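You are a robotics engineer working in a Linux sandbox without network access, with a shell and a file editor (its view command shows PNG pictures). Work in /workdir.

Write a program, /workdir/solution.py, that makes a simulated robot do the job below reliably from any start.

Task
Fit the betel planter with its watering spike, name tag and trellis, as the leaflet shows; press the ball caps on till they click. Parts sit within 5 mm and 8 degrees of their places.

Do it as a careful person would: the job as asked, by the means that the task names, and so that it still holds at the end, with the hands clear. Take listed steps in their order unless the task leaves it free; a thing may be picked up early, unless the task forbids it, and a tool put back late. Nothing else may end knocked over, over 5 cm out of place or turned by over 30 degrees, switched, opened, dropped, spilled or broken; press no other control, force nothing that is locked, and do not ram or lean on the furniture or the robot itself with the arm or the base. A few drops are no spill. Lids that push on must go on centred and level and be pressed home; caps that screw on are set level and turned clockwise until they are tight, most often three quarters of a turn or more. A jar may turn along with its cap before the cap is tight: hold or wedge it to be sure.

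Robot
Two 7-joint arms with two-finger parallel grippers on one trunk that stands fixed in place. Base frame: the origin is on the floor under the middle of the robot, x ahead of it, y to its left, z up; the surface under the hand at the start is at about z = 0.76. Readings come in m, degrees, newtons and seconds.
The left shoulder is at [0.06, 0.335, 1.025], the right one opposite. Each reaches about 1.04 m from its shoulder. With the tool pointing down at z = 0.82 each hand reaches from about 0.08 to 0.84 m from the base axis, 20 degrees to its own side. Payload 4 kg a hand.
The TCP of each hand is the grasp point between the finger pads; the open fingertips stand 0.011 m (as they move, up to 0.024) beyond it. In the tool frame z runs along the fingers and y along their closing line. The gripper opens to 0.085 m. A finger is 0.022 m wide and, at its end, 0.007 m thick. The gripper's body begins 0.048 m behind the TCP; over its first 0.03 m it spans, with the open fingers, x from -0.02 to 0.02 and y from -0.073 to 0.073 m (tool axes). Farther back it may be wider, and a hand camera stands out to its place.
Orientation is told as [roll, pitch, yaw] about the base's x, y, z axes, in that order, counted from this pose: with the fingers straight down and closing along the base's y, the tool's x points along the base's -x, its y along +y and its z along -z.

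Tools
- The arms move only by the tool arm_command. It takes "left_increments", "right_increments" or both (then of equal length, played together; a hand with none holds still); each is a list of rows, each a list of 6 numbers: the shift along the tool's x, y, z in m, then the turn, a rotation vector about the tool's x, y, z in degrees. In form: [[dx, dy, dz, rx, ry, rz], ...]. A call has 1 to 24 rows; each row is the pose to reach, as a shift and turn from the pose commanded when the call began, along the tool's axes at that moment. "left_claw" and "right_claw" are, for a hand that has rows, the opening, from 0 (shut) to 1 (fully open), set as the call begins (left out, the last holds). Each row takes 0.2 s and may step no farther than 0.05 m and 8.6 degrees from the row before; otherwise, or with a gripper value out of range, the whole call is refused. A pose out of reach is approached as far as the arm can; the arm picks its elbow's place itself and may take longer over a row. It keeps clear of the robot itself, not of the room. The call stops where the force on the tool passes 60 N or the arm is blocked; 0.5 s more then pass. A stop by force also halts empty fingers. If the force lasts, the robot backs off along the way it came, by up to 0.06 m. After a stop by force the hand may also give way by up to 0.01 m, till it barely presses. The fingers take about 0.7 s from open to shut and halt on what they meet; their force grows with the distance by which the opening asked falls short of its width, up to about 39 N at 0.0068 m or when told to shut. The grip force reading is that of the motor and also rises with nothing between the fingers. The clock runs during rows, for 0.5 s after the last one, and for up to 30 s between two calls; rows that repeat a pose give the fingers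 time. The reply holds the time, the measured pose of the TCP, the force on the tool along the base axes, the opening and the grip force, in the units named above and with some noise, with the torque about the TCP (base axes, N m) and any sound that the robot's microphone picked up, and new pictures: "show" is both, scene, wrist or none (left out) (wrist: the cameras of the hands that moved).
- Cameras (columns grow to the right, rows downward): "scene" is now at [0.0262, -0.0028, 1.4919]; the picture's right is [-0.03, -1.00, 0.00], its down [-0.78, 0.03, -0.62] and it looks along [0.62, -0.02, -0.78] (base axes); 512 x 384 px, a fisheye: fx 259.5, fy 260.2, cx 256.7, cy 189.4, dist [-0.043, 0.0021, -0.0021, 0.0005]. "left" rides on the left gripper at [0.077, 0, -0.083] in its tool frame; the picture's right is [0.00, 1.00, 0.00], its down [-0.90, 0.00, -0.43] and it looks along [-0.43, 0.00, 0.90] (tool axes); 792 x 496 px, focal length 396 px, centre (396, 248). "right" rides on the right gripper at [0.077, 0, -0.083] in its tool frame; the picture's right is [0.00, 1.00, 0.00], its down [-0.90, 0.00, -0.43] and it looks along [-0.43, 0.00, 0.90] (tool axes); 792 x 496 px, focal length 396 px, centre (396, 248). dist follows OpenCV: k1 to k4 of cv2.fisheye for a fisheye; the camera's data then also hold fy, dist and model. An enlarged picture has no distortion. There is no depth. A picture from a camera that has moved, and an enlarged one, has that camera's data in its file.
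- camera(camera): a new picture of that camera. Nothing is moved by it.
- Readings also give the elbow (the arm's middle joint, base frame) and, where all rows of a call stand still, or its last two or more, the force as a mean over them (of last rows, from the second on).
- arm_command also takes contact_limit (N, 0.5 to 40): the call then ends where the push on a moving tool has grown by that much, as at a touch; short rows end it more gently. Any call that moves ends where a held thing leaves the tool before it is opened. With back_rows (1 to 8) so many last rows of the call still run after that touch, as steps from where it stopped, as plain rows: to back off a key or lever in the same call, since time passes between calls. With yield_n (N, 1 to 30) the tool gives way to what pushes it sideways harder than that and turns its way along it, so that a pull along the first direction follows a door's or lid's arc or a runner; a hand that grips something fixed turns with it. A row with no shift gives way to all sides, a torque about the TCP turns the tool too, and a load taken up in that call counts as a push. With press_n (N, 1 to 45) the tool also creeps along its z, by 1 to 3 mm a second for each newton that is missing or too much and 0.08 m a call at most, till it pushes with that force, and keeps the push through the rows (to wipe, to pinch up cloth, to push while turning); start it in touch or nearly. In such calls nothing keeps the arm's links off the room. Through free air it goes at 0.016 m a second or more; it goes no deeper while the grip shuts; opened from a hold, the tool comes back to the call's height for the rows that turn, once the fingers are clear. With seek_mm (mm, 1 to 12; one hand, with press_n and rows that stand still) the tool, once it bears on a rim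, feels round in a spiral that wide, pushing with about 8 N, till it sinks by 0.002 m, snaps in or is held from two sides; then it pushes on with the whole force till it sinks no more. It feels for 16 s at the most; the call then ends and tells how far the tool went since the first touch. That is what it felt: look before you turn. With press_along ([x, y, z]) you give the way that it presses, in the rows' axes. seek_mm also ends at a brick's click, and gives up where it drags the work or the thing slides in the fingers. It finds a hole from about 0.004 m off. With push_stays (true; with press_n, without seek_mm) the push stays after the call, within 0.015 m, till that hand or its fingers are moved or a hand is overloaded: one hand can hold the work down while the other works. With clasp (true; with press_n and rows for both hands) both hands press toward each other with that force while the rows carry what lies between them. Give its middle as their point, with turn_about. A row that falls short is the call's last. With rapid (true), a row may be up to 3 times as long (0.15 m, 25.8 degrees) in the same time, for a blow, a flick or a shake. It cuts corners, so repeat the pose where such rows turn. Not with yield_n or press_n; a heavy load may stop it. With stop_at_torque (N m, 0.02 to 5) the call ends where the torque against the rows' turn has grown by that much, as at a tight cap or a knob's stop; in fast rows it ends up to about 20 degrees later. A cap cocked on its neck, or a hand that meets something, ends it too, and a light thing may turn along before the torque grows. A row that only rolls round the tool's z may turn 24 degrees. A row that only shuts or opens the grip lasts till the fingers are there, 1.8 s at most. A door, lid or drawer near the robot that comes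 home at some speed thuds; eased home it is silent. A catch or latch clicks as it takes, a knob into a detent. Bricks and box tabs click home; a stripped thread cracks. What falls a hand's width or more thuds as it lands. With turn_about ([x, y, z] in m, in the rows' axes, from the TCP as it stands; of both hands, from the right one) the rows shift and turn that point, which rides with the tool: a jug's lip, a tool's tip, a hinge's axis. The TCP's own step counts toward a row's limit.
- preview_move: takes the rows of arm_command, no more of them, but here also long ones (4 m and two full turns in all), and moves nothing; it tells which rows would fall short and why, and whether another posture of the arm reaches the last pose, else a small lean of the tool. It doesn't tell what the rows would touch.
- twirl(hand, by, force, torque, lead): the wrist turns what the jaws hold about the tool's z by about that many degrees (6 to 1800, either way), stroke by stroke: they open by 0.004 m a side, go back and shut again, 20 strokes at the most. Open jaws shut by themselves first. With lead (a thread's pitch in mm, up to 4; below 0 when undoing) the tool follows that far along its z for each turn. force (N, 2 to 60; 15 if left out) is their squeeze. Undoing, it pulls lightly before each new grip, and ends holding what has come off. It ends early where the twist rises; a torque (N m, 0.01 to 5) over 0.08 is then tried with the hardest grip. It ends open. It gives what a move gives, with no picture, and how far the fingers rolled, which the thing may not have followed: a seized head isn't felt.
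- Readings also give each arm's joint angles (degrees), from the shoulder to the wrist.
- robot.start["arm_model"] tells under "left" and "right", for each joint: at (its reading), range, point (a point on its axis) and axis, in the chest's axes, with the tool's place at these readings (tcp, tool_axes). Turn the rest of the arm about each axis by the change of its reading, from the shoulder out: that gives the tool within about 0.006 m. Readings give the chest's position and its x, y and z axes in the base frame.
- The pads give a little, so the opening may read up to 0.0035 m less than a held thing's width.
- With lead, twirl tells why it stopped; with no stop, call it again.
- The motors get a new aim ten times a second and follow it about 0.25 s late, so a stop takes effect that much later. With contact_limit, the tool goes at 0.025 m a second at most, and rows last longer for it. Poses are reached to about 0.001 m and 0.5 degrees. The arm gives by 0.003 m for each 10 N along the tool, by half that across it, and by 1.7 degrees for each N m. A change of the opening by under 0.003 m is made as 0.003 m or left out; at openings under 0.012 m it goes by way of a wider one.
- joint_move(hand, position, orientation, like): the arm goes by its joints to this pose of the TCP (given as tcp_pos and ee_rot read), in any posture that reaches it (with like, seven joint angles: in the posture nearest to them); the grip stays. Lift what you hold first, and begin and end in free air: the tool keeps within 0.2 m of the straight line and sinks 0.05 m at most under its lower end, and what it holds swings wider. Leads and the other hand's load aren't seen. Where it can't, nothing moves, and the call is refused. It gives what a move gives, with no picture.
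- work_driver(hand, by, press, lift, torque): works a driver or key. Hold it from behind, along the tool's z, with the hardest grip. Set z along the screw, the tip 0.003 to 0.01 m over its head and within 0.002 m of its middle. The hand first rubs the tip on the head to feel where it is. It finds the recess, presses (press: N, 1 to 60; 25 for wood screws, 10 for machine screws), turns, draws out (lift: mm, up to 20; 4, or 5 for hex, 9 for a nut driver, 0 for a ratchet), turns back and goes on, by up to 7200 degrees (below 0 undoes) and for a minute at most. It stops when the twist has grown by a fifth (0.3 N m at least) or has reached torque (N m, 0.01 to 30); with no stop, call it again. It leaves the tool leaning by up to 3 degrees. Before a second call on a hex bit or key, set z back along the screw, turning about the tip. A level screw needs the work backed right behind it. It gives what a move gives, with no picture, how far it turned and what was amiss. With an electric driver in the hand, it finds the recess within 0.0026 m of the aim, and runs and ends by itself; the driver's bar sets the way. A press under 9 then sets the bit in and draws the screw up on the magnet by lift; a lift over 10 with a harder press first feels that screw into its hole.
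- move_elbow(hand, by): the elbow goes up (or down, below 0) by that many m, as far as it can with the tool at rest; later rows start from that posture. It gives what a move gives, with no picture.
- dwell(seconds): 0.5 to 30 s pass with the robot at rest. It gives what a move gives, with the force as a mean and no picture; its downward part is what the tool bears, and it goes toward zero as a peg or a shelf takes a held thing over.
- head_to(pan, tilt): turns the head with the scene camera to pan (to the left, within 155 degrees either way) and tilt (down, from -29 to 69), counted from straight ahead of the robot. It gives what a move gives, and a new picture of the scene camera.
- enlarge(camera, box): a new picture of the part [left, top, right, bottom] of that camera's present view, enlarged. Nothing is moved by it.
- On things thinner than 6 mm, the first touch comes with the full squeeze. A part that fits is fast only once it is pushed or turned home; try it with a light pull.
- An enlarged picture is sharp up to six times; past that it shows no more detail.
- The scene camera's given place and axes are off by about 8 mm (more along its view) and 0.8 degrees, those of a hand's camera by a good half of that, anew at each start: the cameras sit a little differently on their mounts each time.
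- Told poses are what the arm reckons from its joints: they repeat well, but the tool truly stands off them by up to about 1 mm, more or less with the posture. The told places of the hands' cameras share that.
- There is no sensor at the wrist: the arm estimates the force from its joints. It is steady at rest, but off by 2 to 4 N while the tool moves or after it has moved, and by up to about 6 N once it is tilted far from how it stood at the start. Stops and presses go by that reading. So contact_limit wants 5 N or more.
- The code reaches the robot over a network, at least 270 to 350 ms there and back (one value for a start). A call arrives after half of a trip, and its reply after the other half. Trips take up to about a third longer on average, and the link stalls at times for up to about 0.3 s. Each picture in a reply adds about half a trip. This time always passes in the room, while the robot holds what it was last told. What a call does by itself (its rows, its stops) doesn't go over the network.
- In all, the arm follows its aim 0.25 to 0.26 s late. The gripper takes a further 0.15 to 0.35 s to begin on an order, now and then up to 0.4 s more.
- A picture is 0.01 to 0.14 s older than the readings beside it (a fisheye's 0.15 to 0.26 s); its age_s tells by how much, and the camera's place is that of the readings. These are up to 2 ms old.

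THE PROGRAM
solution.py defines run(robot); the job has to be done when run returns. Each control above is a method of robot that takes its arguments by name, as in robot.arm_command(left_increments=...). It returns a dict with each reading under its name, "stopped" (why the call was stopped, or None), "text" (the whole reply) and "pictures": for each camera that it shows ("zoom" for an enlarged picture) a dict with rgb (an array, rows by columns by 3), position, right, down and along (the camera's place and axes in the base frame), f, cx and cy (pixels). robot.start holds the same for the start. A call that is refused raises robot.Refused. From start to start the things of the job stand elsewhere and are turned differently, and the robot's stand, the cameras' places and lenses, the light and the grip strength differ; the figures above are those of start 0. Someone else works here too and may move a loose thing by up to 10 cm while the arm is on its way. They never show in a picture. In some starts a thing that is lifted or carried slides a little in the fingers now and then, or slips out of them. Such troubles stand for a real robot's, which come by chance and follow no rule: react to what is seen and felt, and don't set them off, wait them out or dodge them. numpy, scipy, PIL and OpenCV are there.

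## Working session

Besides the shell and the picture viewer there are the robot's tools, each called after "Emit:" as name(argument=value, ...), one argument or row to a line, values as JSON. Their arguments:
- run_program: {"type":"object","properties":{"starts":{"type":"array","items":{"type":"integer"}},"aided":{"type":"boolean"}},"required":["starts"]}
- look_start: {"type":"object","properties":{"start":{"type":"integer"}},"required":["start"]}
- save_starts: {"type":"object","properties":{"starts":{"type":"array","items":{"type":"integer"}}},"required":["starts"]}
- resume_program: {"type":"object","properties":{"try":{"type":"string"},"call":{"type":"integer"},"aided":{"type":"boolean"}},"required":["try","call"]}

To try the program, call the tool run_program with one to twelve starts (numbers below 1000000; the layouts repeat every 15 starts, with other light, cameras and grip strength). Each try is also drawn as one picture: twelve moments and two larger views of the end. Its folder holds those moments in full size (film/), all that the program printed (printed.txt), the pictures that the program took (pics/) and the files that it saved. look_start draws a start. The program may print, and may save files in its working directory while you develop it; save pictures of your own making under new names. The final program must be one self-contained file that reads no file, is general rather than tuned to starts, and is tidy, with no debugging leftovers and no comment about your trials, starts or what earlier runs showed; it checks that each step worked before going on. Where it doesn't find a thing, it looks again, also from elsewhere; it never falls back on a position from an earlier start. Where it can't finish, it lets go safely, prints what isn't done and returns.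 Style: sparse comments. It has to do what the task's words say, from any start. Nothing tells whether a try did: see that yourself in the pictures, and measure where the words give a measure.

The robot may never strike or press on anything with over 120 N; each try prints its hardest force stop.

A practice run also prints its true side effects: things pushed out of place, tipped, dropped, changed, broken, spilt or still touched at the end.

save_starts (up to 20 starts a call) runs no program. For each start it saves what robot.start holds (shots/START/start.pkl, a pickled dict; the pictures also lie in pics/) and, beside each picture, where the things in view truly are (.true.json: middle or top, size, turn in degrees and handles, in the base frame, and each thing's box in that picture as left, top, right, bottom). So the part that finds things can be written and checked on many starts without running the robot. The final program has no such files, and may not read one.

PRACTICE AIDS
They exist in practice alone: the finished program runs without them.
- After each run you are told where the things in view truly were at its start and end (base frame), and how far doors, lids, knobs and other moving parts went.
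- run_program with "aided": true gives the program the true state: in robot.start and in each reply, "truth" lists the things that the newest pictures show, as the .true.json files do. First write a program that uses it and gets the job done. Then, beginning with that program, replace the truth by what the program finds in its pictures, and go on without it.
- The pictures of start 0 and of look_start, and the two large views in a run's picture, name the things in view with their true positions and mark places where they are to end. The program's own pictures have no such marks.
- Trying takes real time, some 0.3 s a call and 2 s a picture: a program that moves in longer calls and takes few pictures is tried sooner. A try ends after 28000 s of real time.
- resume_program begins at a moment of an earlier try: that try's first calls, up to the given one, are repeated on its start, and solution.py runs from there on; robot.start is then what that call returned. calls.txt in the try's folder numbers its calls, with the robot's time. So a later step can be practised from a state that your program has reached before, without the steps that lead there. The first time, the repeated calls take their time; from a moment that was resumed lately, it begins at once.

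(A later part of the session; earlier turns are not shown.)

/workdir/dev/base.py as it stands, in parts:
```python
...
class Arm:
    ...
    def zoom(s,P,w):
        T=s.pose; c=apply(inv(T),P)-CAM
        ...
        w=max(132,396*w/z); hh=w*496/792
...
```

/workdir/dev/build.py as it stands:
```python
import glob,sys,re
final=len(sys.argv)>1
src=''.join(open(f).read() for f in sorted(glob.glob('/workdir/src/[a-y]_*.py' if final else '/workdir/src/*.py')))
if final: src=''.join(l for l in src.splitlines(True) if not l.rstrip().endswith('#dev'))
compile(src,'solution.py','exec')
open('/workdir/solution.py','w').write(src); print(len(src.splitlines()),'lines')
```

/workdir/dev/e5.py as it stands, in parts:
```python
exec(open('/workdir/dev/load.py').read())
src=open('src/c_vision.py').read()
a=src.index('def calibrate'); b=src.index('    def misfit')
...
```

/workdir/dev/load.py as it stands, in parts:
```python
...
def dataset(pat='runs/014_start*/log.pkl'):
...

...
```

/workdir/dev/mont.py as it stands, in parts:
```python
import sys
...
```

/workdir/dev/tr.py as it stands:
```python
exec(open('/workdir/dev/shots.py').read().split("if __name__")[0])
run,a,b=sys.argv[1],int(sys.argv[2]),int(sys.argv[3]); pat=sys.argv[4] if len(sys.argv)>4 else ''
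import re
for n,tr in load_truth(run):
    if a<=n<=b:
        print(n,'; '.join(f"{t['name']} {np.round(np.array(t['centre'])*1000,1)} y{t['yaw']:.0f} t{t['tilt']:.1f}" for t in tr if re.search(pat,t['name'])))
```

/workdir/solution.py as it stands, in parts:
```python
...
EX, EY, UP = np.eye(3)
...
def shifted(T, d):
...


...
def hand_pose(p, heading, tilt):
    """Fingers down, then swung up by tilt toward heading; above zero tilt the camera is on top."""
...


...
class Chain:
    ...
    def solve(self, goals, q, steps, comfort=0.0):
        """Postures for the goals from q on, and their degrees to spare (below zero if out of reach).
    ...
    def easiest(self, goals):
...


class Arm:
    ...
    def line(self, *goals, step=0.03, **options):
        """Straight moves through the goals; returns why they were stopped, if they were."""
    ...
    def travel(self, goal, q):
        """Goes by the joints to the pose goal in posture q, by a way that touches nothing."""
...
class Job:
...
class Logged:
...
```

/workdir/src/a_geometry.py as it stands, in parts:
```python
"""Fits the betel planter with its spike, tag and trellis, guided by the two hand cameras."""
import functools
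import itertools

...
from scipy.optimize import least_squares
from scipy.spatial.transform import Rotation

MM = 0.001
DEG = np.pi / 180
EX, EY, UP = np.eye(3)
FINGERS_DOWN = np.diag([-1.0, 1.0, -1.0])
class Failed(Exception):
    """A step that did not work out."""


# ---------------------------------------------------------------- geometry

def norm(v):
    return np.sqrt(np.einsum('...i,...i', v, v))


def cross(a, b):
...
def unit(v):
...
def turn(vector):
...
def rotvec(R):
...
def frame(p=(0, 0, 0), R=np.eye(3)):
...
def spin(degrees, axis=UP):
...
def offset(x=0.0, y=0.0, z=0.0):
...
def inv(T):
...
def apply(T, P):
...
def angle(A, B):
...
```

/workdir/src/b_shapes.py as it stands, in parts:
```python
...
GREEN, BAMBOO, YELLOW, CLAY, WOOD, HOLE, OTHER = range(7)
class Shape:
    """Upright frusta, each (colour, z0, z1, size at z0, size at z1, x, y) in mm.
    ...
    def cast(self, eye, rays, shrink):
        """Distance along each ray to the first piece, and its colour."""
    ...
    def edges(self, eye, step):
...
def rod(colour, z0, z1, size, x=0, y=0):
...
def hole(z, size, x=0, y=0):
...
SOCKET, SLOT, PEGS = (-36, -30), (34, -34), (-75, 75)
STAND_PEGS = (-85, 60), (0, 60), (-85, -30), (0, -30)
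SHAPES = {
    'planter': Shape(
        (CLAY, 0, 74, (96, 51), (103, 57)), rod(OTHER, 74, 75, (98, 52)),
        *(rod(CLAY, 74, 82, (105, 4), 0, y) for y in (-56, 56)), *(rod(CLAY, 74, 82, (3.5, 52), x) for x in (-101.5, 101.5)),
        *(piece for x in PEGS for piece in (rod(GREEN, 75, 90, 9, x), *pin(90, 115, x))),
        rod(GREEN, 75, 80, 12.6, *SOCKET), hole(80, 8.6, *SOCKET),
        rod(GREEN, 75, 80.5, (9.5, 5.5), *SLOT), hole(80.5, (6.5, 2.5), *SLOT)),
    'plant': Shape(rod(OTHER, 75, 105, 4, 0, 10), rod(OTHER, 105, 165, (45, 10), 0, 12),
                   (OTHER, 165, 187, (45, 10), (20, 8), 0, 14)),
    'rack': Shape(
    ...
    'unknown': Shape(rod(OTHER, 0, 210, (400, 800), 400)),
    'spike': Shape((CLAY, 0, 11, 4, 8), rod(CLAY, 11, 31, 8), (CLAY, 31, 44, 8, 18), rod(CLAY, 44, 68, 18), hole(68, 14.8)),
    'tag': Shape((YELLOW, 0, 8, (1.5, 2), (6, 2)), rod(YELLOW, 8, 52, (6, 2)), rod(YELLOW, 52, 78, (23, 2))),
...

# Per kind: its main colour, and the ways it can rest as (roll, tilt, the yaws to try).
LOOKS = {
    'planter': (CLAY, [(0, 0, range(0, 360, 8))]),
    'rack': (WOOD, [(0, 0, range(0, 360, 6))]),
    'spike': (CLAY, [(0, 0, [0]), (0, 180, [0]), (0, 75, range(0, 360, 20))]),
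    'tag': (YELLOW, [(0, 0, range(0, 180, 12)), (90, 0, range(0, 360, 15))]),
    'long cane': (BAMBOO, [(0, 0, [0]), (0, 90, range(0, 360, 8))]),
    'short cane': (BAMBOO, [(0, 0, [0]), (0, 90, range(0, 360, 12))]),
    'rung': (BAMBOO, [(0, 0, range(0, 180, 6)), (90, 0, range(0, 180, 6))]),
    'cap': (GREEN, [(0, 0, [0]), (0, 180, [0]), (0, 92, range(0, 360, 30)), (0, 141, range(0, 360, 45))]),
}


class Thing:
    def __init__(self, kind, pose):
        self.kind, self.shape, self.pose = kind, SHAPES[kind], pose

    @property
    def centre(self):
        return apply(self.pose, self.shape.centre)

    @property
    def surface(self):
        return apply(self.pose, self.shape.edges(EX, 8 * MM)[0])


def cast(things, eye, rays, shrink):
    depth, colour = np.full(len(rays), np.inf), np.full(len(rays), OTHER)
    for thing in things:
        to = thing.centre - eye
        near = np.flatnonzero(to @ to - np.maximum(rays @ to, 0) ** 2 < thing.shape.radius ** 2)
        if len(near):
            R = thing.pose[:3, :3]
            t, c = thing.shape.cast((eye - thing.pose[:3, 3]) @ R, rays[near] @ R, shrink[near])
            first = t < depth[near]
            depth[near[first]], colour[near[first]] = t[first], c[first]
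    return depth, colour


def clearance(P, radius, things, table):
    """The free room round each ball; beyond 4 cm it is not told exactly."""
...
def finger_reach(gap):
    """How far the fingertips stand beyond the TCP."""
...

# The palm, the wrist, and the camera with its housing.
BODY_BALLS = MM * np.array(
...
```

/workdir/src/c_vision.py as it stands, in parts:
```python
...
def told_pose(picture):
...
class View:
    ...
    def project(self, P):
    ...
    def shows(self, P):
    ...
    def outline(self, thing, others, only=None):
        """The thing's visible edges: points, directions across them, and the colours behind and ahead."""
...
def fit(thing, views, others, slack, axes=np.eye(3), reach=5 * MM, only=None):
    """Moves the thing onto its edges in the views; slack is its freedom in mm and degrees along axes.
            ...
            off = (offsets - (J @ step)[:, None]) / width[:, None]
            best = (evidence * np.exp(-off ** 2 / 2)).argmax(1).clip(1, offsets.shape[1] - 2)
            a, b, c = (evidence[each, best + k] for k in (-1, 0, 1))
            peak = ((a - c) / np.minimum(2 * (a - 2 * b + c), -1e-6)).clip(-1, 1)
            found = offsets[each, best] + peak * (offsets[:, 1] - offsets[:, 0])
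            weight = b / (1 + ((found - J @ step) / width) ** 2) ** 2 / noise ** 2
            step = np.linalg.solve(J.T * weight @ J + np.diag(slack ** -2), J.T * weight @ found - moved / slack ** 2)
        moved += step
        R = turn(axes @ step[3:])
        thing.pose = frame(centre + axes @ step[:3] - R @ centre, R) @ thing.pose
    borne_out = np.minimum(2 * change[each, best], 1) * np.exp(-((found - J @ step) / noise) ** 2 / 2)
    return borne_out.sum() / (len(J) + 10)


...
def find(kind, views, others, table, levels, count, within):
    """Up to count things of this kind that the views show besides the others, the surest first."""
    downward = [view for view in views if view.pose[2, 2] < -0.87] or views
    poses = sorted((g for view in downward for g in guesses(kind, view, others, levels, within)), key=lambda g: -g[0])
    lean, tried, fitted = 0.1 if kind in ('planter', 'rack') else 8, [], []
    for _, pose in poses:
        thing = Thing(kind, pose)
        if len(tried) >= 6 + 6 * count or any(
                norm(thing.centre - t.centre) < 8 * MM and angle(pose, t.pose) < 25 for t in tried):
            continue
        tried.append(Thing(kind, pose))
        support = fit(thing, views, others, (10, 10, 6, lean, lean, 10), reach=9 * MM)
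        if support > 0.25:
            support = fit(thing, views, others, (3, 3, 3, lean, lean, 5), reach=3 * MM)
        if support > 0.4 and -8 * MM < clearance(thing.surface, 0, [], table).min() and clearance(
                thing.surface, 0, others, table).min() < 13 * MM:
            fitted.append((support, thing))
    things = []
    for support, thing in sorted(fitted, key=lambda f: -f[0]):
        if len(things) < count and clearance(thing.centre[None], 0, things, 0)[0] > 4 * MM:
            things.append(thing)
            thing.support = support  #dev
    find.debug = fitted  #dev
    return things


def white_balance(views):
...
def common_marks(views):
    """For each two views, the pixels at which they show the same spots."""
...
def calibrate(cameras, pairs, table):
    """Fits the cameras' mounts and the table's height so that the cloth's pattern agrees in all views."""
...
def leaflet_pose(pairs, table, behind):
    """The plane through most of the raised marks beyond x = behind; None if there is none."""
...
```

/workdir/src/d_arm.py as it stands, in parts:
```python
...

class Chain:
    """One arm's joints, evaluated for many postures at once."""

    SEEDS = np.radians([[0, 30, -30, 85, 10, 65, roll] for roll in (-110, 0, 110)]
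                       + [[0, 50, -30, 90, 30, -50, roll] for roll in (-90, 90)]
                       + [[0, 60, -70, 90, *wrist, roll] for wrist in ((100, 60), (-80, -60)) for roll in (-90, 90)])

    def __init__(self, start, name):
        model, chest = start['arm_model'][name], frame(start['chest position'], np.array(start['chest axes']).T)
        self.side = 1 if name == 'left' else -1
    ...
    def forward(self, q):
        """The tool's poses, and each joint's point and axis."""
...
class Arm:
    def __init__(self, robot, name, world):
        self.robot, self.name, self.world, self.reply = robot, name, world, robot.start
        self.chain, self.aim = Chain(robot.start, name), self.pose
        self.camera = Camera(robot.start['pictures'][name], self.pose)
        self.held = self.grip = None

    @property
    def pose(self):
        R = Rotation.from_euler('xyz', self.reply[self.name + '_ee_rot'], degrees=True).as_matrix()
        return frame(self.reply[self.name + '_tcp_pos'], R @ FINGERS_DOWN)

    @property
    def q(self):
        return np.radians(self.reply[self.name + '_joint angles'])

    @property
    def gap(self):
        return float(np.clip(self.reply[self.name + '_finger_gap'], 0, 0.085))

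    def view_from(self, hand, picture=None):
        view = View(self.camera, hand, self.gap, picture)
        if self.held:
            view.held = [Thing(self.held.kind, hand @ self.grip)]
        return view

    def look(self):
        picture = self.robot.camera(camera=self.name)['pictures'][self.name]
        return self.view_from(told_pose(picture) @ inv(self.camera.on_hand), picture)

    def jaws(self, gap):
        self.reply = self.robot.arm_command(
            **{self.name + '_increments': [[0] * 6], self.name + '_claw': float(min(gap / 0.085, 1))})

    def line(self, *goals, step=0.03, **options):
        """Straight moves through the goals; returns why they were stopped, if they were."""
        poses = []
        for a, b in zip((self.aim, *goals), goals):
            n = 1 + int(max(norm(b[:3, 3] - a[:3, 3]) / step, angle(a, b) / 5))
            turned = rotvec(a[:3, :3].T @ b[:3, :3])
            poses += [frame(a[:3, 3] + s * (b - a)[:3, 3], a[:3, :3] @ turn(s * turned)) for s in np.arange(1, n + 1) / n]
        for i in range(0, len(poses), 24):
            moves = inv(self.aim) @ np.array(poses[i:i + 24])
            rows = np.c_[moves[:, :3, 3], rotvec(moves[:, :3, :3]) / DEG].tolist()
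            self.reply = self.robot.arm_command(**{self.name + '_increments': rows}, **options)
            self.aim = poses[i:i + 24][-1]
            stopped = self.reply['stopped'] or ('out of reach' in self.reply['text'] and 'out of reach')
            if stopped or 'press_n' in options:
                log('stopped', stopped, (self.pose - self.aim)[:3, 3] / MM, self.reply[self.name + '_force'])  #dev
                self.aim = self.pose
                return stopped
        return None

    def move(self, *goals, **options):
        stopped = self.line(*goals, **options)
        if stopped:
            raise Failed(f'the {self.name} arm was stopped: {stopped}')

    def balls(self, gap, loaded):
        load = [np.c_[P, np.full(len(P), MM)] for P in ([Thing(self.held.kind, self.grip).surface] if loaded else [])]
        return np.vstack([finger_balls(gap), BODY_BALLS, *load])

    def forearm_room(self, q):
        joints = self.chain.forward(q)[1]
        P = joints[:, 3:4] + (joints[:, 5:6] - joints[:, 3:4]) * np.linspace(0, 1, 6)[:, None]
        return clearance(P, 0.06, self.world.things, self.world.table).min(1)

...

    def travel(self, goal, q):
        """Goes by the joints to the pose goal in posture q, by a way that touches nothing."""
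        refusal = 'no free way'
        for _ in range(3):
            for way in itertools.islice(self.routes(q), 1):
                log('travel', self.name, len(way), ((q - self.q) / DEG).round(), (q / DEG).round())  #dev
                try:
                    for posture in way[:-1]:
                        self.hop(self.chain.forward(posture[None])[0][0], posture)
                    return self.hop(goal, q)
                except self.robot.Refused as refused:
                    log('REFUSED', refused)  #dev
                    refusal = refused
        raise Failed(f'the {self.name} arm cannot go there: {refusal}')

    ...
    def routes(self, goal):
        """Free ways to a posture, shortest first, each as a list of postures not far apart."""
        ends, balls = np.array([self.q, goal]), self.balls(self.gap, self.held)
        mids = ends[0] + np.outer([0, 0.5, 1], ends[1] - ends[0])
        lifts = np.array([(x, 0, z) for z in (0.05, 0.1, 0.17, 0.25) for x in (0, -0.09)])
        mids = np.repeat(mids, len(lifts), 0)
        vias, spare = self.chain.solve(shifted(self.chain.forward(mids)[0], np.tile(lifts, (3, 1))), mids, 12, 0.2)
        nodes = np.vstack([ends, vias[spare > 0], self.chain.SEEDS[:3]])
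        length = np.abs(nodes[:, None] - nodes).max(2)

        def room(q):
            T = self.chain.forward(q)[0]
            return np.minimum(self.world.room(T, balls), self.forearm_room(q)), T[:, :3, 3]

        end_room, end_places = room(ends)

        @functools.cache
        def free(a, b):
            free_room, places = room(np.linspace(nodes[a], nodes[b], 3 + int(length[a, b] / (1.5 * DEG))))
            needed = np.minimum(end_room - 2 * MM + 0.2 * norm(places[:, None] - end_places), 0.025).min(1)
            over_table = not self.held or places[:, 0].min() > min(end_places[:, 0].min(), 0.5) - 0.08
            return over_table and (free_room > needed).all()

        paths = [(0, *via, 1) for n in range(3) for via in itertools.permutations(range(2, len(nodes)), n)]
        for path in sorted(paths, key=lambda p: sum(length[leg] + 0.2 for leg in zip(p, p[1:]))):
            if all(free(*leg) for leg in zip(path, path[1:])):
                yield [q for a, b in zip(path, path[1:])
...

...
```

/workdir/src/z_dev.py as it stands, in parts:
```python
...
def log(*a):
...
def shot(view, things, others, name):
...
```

View /tmp/s.png

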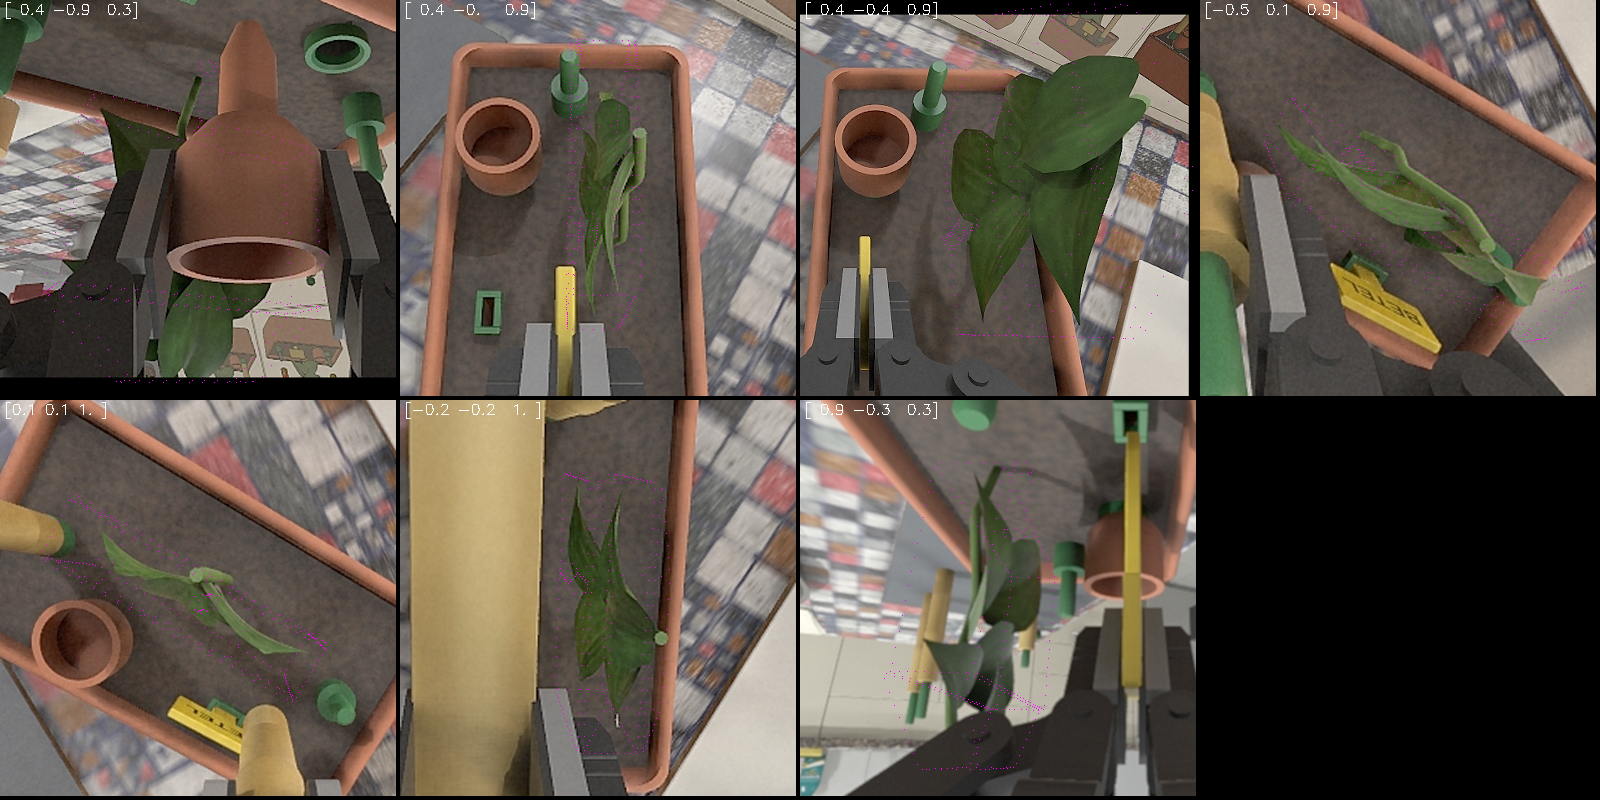

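```bash
cd /workdir && cat > dev/e12.py <<'EOF'
exec(open('/workdir/dev/load.py').read())
xs,ys,zs=np.arange(-60,61,1.5),np.arange(-10,40,1.5),np.arange(76,200,1.5)
G=np.stack(np.meshgrid(xs,ys,zs,indexing='ij'),-1).reshape(-1,3)*MM
hit=np.zeros(len(G)); n=np.zeros(len(G))
for f,cams,views,things in dataset():
    pl=[t for t in things if t.kind=='planter'][0]
    P=apply(pl.pose,G)
    for v in views:
        if not v.shows(apply(pl.pose,np.array([[0,0.01,0.14]])))[0]: continue
        hsv=cv2.cvtColor(v.image,cv2.COLOR_RGB2HSV)
        m=((hsv[...,0]>65)&(hsv[...,0]<125)&(hsv[...,1]>0.2)).astype('u1'); m=cv2.dilate(m,np.ones((3,3)))
        u=v.project(P).round().astype(int); ok=((u>0)&(u<v.size-1)).all(1)
        hit[ok]+=m[u[ok,1],u[ok,0]]; n+=ok
V=(hit/np.maximum(n,1)).reshape(len(xs),len(ys),len(zs)); print(n.max(),V.max())
S=V>0.85
for k in range(0,len(zs),4):
    i,j=np.nonzero(S[:,:,k:k+4].any(2))
    if len(i): print(zs[k],'x',xs[i.min()],xs[i.max()],'y',ys[j.min()],ys[j.max()], ' x>20: y', (ys[j[xs[i]>20]].min(),ys[j[xs[i]>20]].max()) if (xs[i]>20).any() else '')
EOF
python dev/e12.py
```

```text
57.0 1.0
76.0 x -1.5 3.0 y 17.0 23.0  x>20: y 
82.0 x -1.5 4.5 y 18.5 24.5  x>20: y 
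88.0 x 0.0 4.5 y 20.0 24.5  x>20: y 
94.0 x 1.5 6.0 y 20.0 26.0  x>20: y 
100.0 x -39.0 6.0 y 3.5 26.0  x>20: y 
106.0 x -37.5 36.0 y 2.0 26.0  x>20: y (np.float64(8.0), np.float64(11.0))
112.0 x -36.0 36.0 y 2.0 26.0  x>20: y (np.float64(6.5), np.float64(12.5))
118.0 x -34.5 34.5 y 2.0 26.0  x>20: y (np.float64(6.5), np.float64(12.5))
124.0 x -33.0 33.0 y 3.5 24.5  x>20: y (np.float64(5.0), np.float64(15.5))
130.0 x -28.5 31.5 y 3.5 24.5  x>20: y (np.float64(5.0), np.float64(18.5))
136.0 x -33.0 30.0 y 3.5 24.5  x>20: y (np.float64(6.5), np.float64(20.0))
142.0 x -34.5 24.0 y 2.0 24.5  x>20: y (np.float64(9.5), np.float64(15.5))
148.0 x -33.0 21.0 y 3.5 26.0  x>20: y (np.float64(12.5), np.float64(20.0))
154.0 x -28.5 36.0 y 5.0 26.0  x>20: y (np.float64(11.0), np.float64(17.0))
160.0 x -25.5 36.0 y 6.5 26.0  x>20: y (np.float64(9.5), np.float64(17.0))
166.0 x -19.5 31.5 y 8.0 24.5  x>20: y (np.float64(11.0), np.float64(18.5))
172.0 x -12.0 27.0 y 9.5 24.5  x>20: y (np.float64(12.5), np.float64(15.5))
178.0 x -10.5 19.5 y 12.5 24.5  x>20: y 
184.0 x -7.5 4.5 y 17.0 20.0  x>20: y 
```

```bash
cd /workdir
cat > dev/t3.py <<'EOF'


def run(robot):
    robot = Logged(robot)
    job = Job(robot)
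    del job.world.fixed['unknown']
    out = []
    for arm, point, head, tilt, d in ((job.left, (0.575, 0.388, 0.78), 0, 25.5, 0.15), (job.left, (0.581, 0.242, 0.78), 0, 25.5, 0.15), (job.right, (0.701, -0.358, 0.802), -25, 70, 0.2)):
        hand = hand_pose(point, head, tilt)
        camera = hand @ arm.camera.on_hand
        goal = shifted(hand, np.array(point) - camera[:3, 3] - d * camera[:3, 2])
        q = arm.chain.easiest(goal[None])[0]
        arm.travel(shifted(goal, UP * 0.1), arm.chain.solve(shifted(goal, UP * 0.1)[None], q[None], 12)[0][0])
        arm.line(goal)
        r = robot.enlarge(camera=arm.name, box=[396 - 99, 248 - 90, 396 + 99, 248 + 90])
        out.append(r)
        arm.line(shifted(goal, UP * 0.15))
    _pickle.dump(out, open('zoom.pkl', 'wb'))
    print(out[0].keys())
EOF
python dev/build.py && cat dev/t3.py >> solution.py
```

```text
1292 lines
```

Emit:
run_program(
  starts=[4],
  aided=true,
)

```text
start 4: the program ran to its end; ended at 38 s after 16 calls; force stops 0; side effects: none; picture: runs/016_start4/film.png
truly, at the start (base frame, m): betel planter middle [0.634, 0.058, 0.854], turned -150.0 degrees; long cane middle [0.716, 0.415, 0.839], turned -93.0 degrees; rung middle [0.552, -0.238, 0.782], turned -86.0 degrees; short cane middle [0.626, 0.419, 0.812], turned -93.0 degrees; long cane middle [0.712, 0.33, 0.839], turned -93.0 degrees; rung middle [0.612, -0.234, 0.782], turned -86.0 degrees; short cane middle [0.622, 0.334, 0.812], turned -93.0 degrees; watering spike middle [0.701, -0.358, 0.802], turned 140.0 degrees; name tag middle [0.69, -0.289, 0.807], turned -86.0 degrees; ball cap middle [0.574, 0.387, 0.78], turned 154.0 degrees; ball cap middle [0.579, 0.242, 0.78], turned 86.0 degrees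; cane board middle [0.652, 0.333, 0.775], turned -93.0 degrees; rung board middle [0.622, -0.233, 0.782], turned -86.0 degrees
truly, at the end (base frame, m): betel planter middle [0.634, 0.058, 0.854], turned -150.0 degrees; long cane middle [0.716, 0.415, 0.839], turned -93.0 degrees; rung middle [0.552, -0.238, 0.782], turned -86.0 degrees; short cane middle [0.626, 0.419, 0.812], turned -93.0 degrees; long cane middle [0.712, 0.33, 0.839], turned -93.0 degrees; rung middle [0.612, -0.234, 0.782], turned -86.0 degrees; short cane middle [0.622, 0.334, 0.812], turned -93.0 degrees; watering spike middle [0.701, -0.358, 0.802], turned 140.0 degrees; name tag middle [0.69, -0.289, 0.807], turned -86.0 degrees; ball cap middle [0.574, 0.387, 0.78], turned 154.0 degrees; ball cap middle [0.579, 0.242, 0.78], turned 86.0 degrees; rung board middle [0.622, -0.233, 0.782], turned -86.0 degrees; cane board middle [0.652, 0.333, 0.775], turned -93.0 degrees; steel cup of fennel seeds middle [0.93, -0.25, 0.78], turned -90.0 degrees; side plate middle [0.86, -0.535, 0.77], turned -90.0 degrees; steel cup of cardamom pods middle [0.965, -0.335, 0.78], turned -90.0 degrees
dict_keys(['stopped', 'text', '2.76 times; it has an f, cx and cy of its own', 'truth', 'pictures'])
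```

```bash
cd /workdir && ls runs/016_start4/pics; python dev/mont.py /tmp/m.png 3 1 0 runs/016_start4/pics/*zoom*.png
```

```text
000_left.json
000_left.png
000_right.json
000_right.png
000_scene.json
000_scene.png
007_zoom.json
007_zoom.png
012_zoom.json
012_zoom.png
020_zoom.json
020_zoom.png
```

View /tmp/m.png

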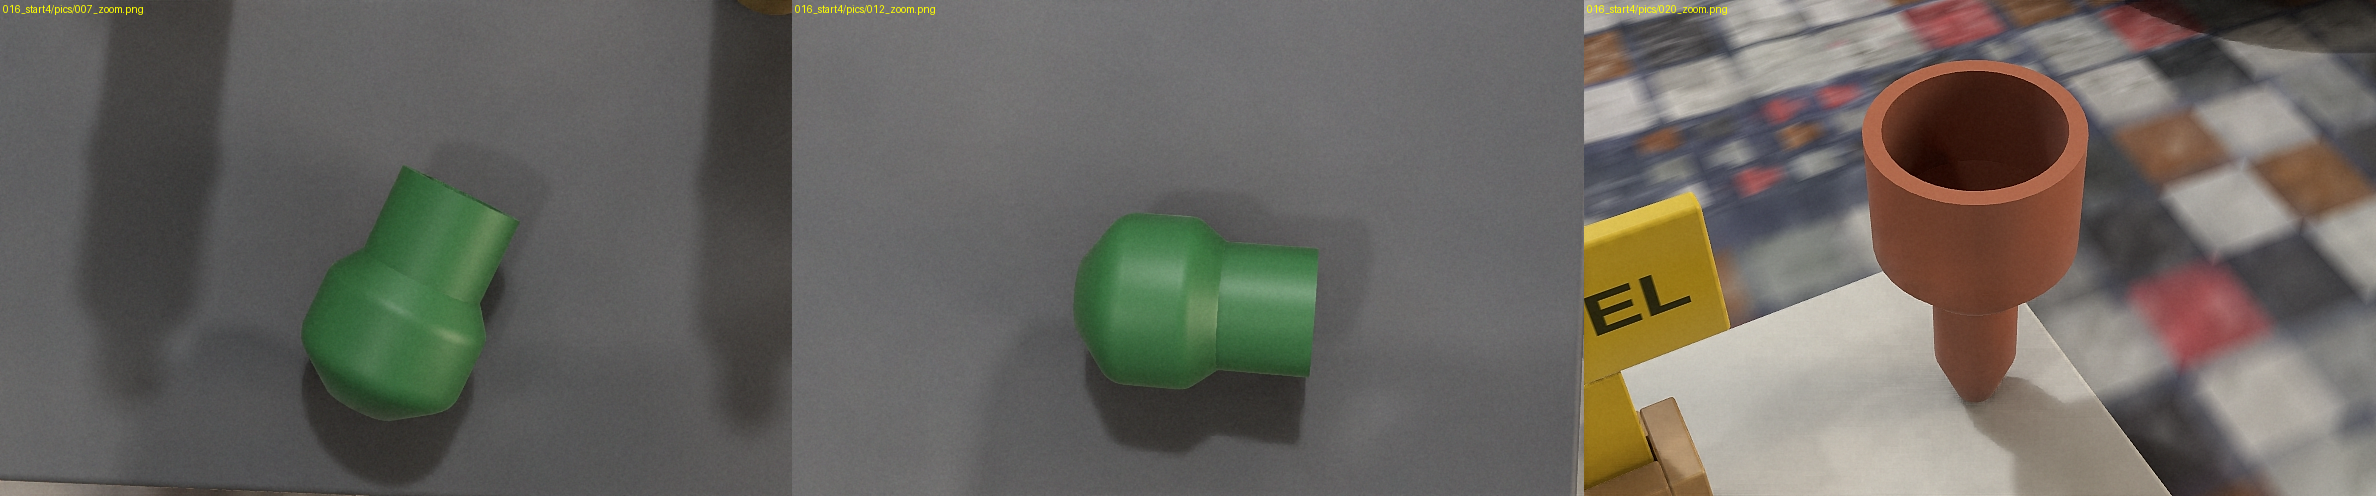

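```bash
cd /workdir && cat > dev/e13.py <<'EOF'
exec(open('/workdir/dev/load.py').read())
Z=pickle.load(open('runs/016_start4/zoom.pkl','rb'))
mount={'l':frame(np.array([-1.89,-5.18,5.48])*MM,turn(np.array([.72,.26,-.75])*.1*DEG)),'r':frame(np.array([.72,-4.88,1.4])*MM,turn(np.array([-.99,.64,-2.25])*.1*DEG))}
def contour(pic,kind):
    hsv=cv2.cvtColor(cv2.GaussianBlur(pic['rgb'].astype('f4'),(0,0),1),cv2.COLOR_RGB2HSV)
    m=((hsv[...,0]>90)&(hsv[...,0]<170)&(hsv[...,1]>0.25)) if kind=='cap' else ((hsv[...,0]>5)&(hsv[...,0]<22)&(hsv[...,1]>0.42))
    m=cv2.morphologyEx(m.astype('u1'),cv2.MORPH_OPEN,np.ones((5,5)))
    cs,_=cv2.findContours(m,cv2.RETR_EXTERNAL,cv2.CHAIN_APPROX_NONE); c=max(cs,key=cv2.contourArea)[::3,0].astype(float)
    return c
def rays(pic,c,h):
    T=told_pose(pic)@mount[h]; d=np.c_[(c+0.5-[pic['cx'],pic['cy']])/pic['f'],np.ones(len(c))]
    return T[:3,3],unit(d@T[:3,:3].T),pic['f']
def ray_dist(eye,R,pose,z,r):
    t0=(apply(pose,[0,0,z.mean()])-eye)@R.T; ts=t0[:,None]+np.linspace(-0.04,0.04,401)
    P=apply(inv(pose),eye+R[:,None]*ts[...,None]); rho=norm(P[...,:2]); zz=P[...,2]
    V=np.c_[np.r_[0,r,0],np.r_[z[0],z,z[-1]]]; Q=np.stack([rho,zz],-1); best=np.full(rho.shape,1.)
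    for a,b in zip(V[:-1],V[1:]):
        s=np.clip((Q-a)@(b-a)/((b-a)@(b-a)+1e-15),0,1); best=np.minimum(best,norm(Q-a-s[...,None]*(b-a)))
    inside=(zz>z[0])&(zz<z[-1])&(rho<np.interp(zz,z,r))
    return np.where(inside,-best,best).min(1)+0.5*t0/R.shape[0]*0
data=[rays(Z[i]['pictures']['zoom'],contour(Z[i]['pictures']['zoom'],'cap'),'l') for i in (0,1)]
def res(x):
    z=np.r_[0,x[:4]]*MM; r=np.r_[x[4],x[4:8]]*MM; out=[]
    for (eye,R,f),p in zip(data,x[8:].reshape(2,3)):
        Rm=turn(UP*p[2]*DEG)@turn(EY*96*DEG); low=(z*Rm[2,2]-r*abs(Rm[2,0])).min()
        out.append(ray_dist(eye,R,frame([p[0]*MM,p[1]*MM,0.768-low],Rm),z,r)/MM+0.06)
    return np.concatenate(out)
x=np.array([12,16,25.5,31,8.5,11,11.5,4.5, 574+14,387-7,154, 578,242-15,86.])
s=least_squares(res,x,loss='soft_l1',f_scale=.1,diff_step=1e-4); print(s.x,np.abs(s.fun).mean())
pic=Z[2]['pictures']['zoom']; eye,R,f=rays(pic,contour(pic,'spike'),'r')
def res2(x):
    z=np.r_[0,x[:3],68]*MM; r=np.r_[x[3],x[4],x[4],x[5],x[5]]*MM
    return ray_dist(eye,R,frame([x[6]*MM,x[7]*MM,0.768]),z,r)/MM+0.08
s=least_squares(res2,np.array([11,31,44,4,8,18,701,-358.]),loss='cauchy',f_scale=.1,diff_step=1e-4); print(s.x,np.median(np.abs(s.fun)))
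for t in Z[0]['truth']: 
    if 'cap' in t['name']: print(t)
EOF
python dev/e13.py
```

```text
[ 11.68  15.84  25.75  30.55   8.38  11.32  11.31   4.72 587.52 380.04 154.21 578.08 227.01  85.74] 0.41376239916951196
[  11.39   32.29   43.76    3.78    7.66   17.87  701.07 -358.69] 0.054653046894797705
{'name': 'ball cap', 'centre': [0.574, 0.387, 0.78], 'size': [0.023, 0.023, 0.031], 'yaw': 154.0, 'tilt': 96, 'foot_top_z': [0.767, 0.793]}
{'name': 'ball cap', 'centre': [0.579, 0.242, 0.78], 'size': [0.023, 0.023, 0.031], 'yaw': 86.0, 'tilt': 96, 'foot_top_z': [0.767, 0.793]}
```

```bash
cd /workdir && cat > dev/e14.py <<'EOF'
exec(open('/workdir/dev/e13.py').read().split("def res(x)")[0])
for i,(eye,R,f) in enumerate(data):
    # intersect the rays with the plane through the axis that faces the camera
    yaw=(154,86)[i]; c=np.array([[0.574,0.387,0.78],[0.579,0.242,0.78]])[i]; Rm=turn(UP*yaw*DEG)@turn(EY*96*DEG); a=Rm[:,2]
    n=unit((eye-c)-a*(a@(eye-c))); P=eye+R*(((c-eye)@n)/(R@n))[:,None]
    z=(P-c)@a/MM+15.5; s=(P-c)@cross(a,n)/MM
    mid=(s.max()+s.min())/2; z-=z.min()
    print('len',z.max(),'view angle',np.degrees(np.arcsin(unit(eye-c)@a)))
    print([(k,round(float(np.abs(s-mid)[np.abs(z-k)<.3].mean()),1)) for k in (1,3,6,9,11,12,13,14,15,16,17,19,21,23,24,25,26,27,28,29,30,31,32) if (np.abs(z-k)<.3).any()])
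EOF
python dev/e14.py
```

```text
len 31.99968799183274 view angle -7.8532326857077805
[(1, 8.3), (3, 8.3), (6, 8.4), (9, 8.4), (11, 8.4), (12, 8.5), (13, 9.0), (14, 9.7), (15, 10.5), (16, 11.0), (17, 11.3), (19, 11.4), (21, 11.3), (23, 11.4), (24, 11.3), (25, 11.3), (26, 11.0), (27, 10.4), (28, 9.4), (29, 7.9), (30, 6.3), (31, 4.2), (32, 1.1)]
len 31.999461391712188 view angle -5.287608553493886
[(1, 5.9), (3, 5.9), (6, 5.5), (9, 6.9), (11, 8.3), (12, 8.4), (13, 9.0), (14, 9.8), (15, 10.5), (16, 11.1), (17, 11.3), (19, 11.4), (21, 11.4), (23, 11.4), (24, 11.3), (25, 11.3), (26, 11.0), (27, 10.3), (28, 9.3), (29, 7.7), (30, 6.3), (31, 4.8), (32, 1.6)]
```

```bash
cd /workdir && cp -r src /tmp/src_v1 && python - <<'EOF'
import re
def sub(path, old, new, count=1):
    s=open(path).read(); assert old in s, (path, old[:50]); open(path,'w').write(s.replace(old,new,count))
a='src/a_geometry.py'
sub(a,"from scipy.spatial.transform import Rotation\n","from scipy.sparse.csgraph import dijkstra\nfrom scipy.spatial.transform import Rotation\n")
b='src/b_shapes.py'
sub(b,"""    'plant': Shape(rod(OTHER, 75, 105, 4, 0, 10), rod(OTHER, 105, 165, (45, 10), 0, 12),
                   (OTHER, 165, 187, (45, 10), (20, 8), 0, 14)),""",
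"""    'plant': Shape(rod(OTHER, 75, 100, 4, 2, 22), rod(OTHER, 100, 152, (30, 12), -10, 14), rod(OTHER, 104, 168, (9, 7), 29, 13),
                   (OTHER, 152, 188, (30, 11), (9, 5), -2, 16), (OTHER, 168, 181, (17, 5), (4, 3), 18, 15)),""")
sub(b,"""Shape((CLAY, 0, 11, 4, 8), rod(CLAY, 11, 31, 8), (CLAY, 31, 44, 8, 18), rod(CLAY, 44, 68, 18), hole(68, 14.8)),""",
"""Shape((CLAY, 0, 11.5, 3.8, 7.8), rod(CLAY, 11.5, 32, 7.8), (CLAY, 32, 44, 7.8, 18), rod(CLAY, 44, 68, 18),
                   hole(68, 14.8)),""")
s=open(b).read()
i=s.index("# Per kind: its main colour"); j=s.index("def cast(things")
s=s[:i]+'''# Per kind: its main colour, and the ways it can rest as (roll, tilt, the yaws to try).
LOOKS = {
    'planter': (CLAY, [(0, 0, range(0, 360, 8))]),
    'rack': (WOOD, [(0, 0, range(0, 360, 6))]),
    'spike': (CLAY, [(0, 0, [0]), (0, 73, range(0, 360, 20)), (0, 180, [0])]),
    'tag': (YELLOW, [(0, 0, range(0, 180, 12)), (90, 0, range(0, 360, 15))]),
    'long cane': (BAMBOO, [(0, 0, [0]), (0, 90, range(0, 360, 8))]),
    'short cane': (BAMBOO, [(0, 0, [0]), (0, 90, range(0, 360, 12))]),
    'rung': (BAMBOO, [(0, 0, range(0, 180, 6))]),
    'cap': (GREEN, [(0, 0, [0]), (0, 96, range(0, 360, 30)), (0, 80, []), (0, 141, range(0, 360, 45)), (0, 180, [0])]),
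}


@functools.cache
def resting_axes(roll, tilt, yaw):
    return Rotation.from_euler('xyz', [roll, tilt, yaw], degrees=True).as_matrix()


def turns(kind):
    """The turns about its own upright axis that leave a part as it is."""
    return np.array([spin(a) for a in range(0, 360, 15 if SHAPES[kind].round.all() else 180)])


class Thing:
    def __init__(self, kind, pose, resting=False):
        self.kind, self.shape, self.pose, self.resting = kind, SHAPES[kind], pose, resting

    @property
    def centre(self):
        return apply(self.pose, self.shape.centre)

    @property
    def surface(self):
        return apply(self.pose, self.shape.edges(EX, 8 * MM)[0])

    def turn_by(self, vector):
        self.pose = frame(self.centre, turn(vector)) @ frame(-self.centre) @ self.pose

    def settled(self):
        """A copy in the nearest of its resting attitudes."""
        thing = Thing(self.kind, self.pose, True)
        if self.shape.round.all():
            thing.pose = self.pose = self.pose @ spin(np.arctan2(-self.pose[2, 1], -self.pose[2, 0]) / DEG)
        ups = [thing.pose[:3, :3] @ resting_axes(roll, tilt, 0)[2] for roll, tilt, _ in LOOKS[self.kind][1]]
        thing.turn_by(cross(max(ups, key=lambda up: up[2]), UP))
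        return thing


'''+s[j:]
open(b,'w').write(s)
c='src/c_vision.py'
sub(c,'''@functools.cache
def resting_axes(roll, tilt, yaw):
    return Rotation.from_euler('xyz', [roll, tilt, yaw], degrees=True).as_matrix()


''','')
sub(c,'''        R = turn(axes @ step[3:])
        thing.pose = frame(centre + axes @ step[:3] - R @ centre, R) @ thing.pose
''','''        thing.turn_by(axes @ step[3:])
        thing.pose = shifted(thing.pose, axes @ step[:3])
''')
sub(c,'''            support = fit(thing, views, others, (3, 3, 3, lean, lean, 5), reach=3 * MM)
''','''            support = fit(thing, views, others, (3, 3, 3, lean, lean, 5), reach=3 * MM)
            settled = thing.settled()
            at_rest = fit(settled, views, others, (3, 3, 3, 0.02, 0.02, 5), reach=3 * MM)
            if at_rest > support - 0.04:
                support, thing = at_rest, settled
''')
d='src/d_arm.py'
s=open(d).read()
s=s.replace('''        self.held = self.grip = None
''','''        self.hold, self.sounds = None, ''
''')
s=s.replace('''        if self.held:
            view.held = [Thing(self.held.kind, hand @ self.grip)]
        return view

    def look(self):
        picture = self.robot.camera(camera=self.name)['pictures'][self.name]
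''','''        if self.hold:
            view.held = [self.hold.part(hand)]
        return view

    def call(self, control, **arguments):
        reply = getattr(self.robot, control)(**arguments)
        self.sounds += ''.join(line for line in reply['text'].splitlines() if 'heard' in line)
        return reply

    def command(self, rows, **options):
        self.reply = self.call('arm_command', **{self.name + '_increments': rows}, **options)

    def look(self):
        picture = self.call('camera', camera=self.name)['pictures'][self.name]
''')
s=s.replace('''        self.reply = self.robot.arm_command(
            **{self.name + '_increments': [[0] * 6], self.name + '_claw': float(min(gap / 0.085, 1))})
''','''        self.command([[0] * 6], **{self.name + '_claw': float(min(gap / FULLY_OPEN, 1))})

    def press_down(self, force):
        self.command([[0] * 6] * 7, press_n=force, press_along=(-self.pose[2, :3]).tolist())
        self.aim = self.pose
''')
s=s.replace("_finger_gap'], 0, 0.085)","_finger_gap'], 0, FULLY_OPEN)")
s=s.replace('''            rows = np.c_[moves[:, :3, 3], rotvec(moves[:, :3, :3]) / DEG].tolist()
            self.reply = self.robot.arm_command(**{self.name + '_increments': rows}, **options)
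''','''            self.command(np.c_[moves[:, :3, 3], rotvec(moves[:, :3, :3]) / DEG].tolist(), **options)
''')
s=s.replace("if stopped or 'press_n' in options:","if stopped:").replace("log('stopped', stopped,","log('stopped', stopped[:60],")
i=s.index("    def balls(self"); j=s.index("    def forearm_room")
s=s[:i]+'''    @property
    def balls(self):
        load = [self.hold.part(np.eye(4)).surface] if self.hold else []
        return np.vstack([hand_balls(self.gap), *(np.c_[P, np.full(len(P), MM)] for P in load)])

'''+s[j:]
i=s.index("    def travel(self")
s=s[:i]+'''    def posture(self, goal, near):
        return self.chain.solve(goal[None], near[None], 12, 0.2)[0][0]

    def travel(self, goal, q):
        """Goes by the joints to the pose goal in posture q, by a way that touches nothing."""
        for stride in (75, 35, 15):
            corners = self.route(q)
            way = [q for a, b in zip(corners, corners[1:])
                   for q in np.linspace(a, b, 2 + int(np.abs(b - a).max() / (stride * DEG)))[1:]]
            log('travel', self.name, len(corners) - 1, len(way), ((q - self.q) / DEG).round(), (q / DEG).round())  #dev
            try:
                for posture in way[:-1]:
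                    self.hop(self.chain.forward(posture[None])[0][0], posture)
                return self.hop(goal, q)
            except self.robot.Refused:
                log('REFUSED', __import__('sys').exc_info()[1])  #dev
                continue
        raise NoWay(f'the {self.name} arm refuses the way')

    def hop(self, goal, q):
        orientation = Rotation.from_matrix(goal[:3, :3] @ FINGERS_DOWN).as_euler('xyz', degrees=True)
        self.reply = self.call('joint_move', hand=self.name, position=goal[:3, 3].tolist(),
                               orientation=orientation.tolist(), like=(q / DEG).tolist())
        self.aim = self.pose if self.reply['stopped'] else goal
        if np.abs(self.q - q).max() > 12 * DEG: log('POSTURE OFF', ((self.q - q) / DEG).round())  #dev
        if self.reply['stopped']:
            raise Failed(f'the {self.name} arm was stopped: {self.reply["stopped"]}')

    def route(self, goal):
        """The postures at the corners of the shortest free way to the posture goal."""
        ends, balls = np.array([self.q, goal]), self.balls

        def room(q):
            T = self.chain.forward(q)[0]
            return np.minimum(self.world.room(T, balls), self.forearm_room(q)), T[:, :3, 3]

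        def free(a, b):
            free_room, places = room(np.linspace(a, b, 3 + int(np.abs(b - a).max() / (1.5 * DEG))))
            needed = np.minimum(end_room - 2 * MM + 0.2 * norm(places[:, None] - end_places), 0.025).min(1)
            over_table = not self.hold or places[:, 0].min() > min(end_places[:, 0].min(), 0.5) - 0.08
            return over_table and (free_room > needed).all()

        end_room, end_places = room(ends)
        if free(*ends):
            return ends
        lifts = [(x, 0, z) for z in (0, 0.05, 0.1, 0.17, 0.25, 0.33) for x in (0, -0.09, -0.2)]
        mids = np.repeat(np.vstack([np.linspace(*ends, 4), self.chain.SEEDS[:3]]), len(lifts), 0)
        goals = shifted(self.chain.forward(mids)[0], np.tile(lifts, (7, 1)))
        backed = ways(self.chain.forward(ends)[0], (0.05, 0.1, 0.16), ()).reshape(-1, 4, 4)
        vias, spare = self.chain.solve(np.vstack([goals, backed]), np.vstack([mids, np.repeat(ends, 3, 0)]), 12, 0.2)
        via_room, places = room(vias)
        nodes = np.vstack([ends, vias[(spare > 0) & (via_room > 0.01) & (places[:, 0] > 0.25)]])
        length = np.abs(nodes[:, None] - nodes).max(2) + 0.2 * norm(nodes[:, None] - nodes) + 0.2
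        is_free = functools.cache(lambda a, b: free(nodes[a], nodes[b]))
        while True:
            total, after = dijkstra(length, indices=1, return_predecessors=True)
            if np.isinf(total[0]) or is_free.cache_info().currsize > 600:
                raise NoWay(f'the {self.name} arm has no free way')
            path = [0]
            while path[-1] != 1:
                path.append(after[path[-1]])
            blocked = next((leg for leg in zip(path, path[1:]) if not is_free(*sorted(leg))), None)
            if blocked is None:
                return nodes[path]
            length[blocked] = length[blocked[::-1]] = np.inf

    def visit(self, goals, penalty=0.0):
        """Travels to the best of the poses that it can get to; False if there is none."""
        goals = np.array(goals)
        cost, q = self.postures(goals[:, None], self.world.room(goals, self.balls) - 0.012)
        cost += penalty + 0.2 * np.abs(q - self.q).max(1)
        for i in np.argsort(cost)[:3]:
            if np.isfinite(cost[i]):
                with contextlib.suppress(NoWay):
                    self.travel(goals[i], q[i])
                    return True
        return False


'''
s=s.replace('''class Chain:
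''','''FULLY_OPEN = 0.085


def ways(poses, backs, ups):
    """For each pose: itself drawn back along the tool by each of backs, then raised by each of ups."""
    return np.stack([poses @ offset(z=-b / MM) for b in backs] + [shifted(poses, UP * u) for u in ups], 1)


class Hold:
    """A part between the pads: grip is its pose in the hand as last seen, anchor as it was known best."""

    def __init__(self, kind, grip, width):
        self.kind, self.grip, self.anchor, self.width = kind, grip, grip, width

    def part(self, hand):
        return Thing(self.kind, hand @ self.grip)


class Chain:
''')
open(d,'w').write(s)
sub(a,"import functools\n","import contextlib\nimport functools\n")
sub(a,'''    """A step that did not work out."""
''','''    """A step that did not work out."""


class NoWay(Failed):
    """A place that the arm cannot get to."""
''')
s=open(b).read()
i=s.index("# The palm, the wrist")
s=s[:i]+'''def hand_balls(*gaps):
    """The fingers at these openings, the palm, the wrist, and the camera with its housing."""
    body = ([(0, y, -85, 24) for y in (-35, 35)] + [(0, 0, -100, 38), (0, 0, -125, 42)]
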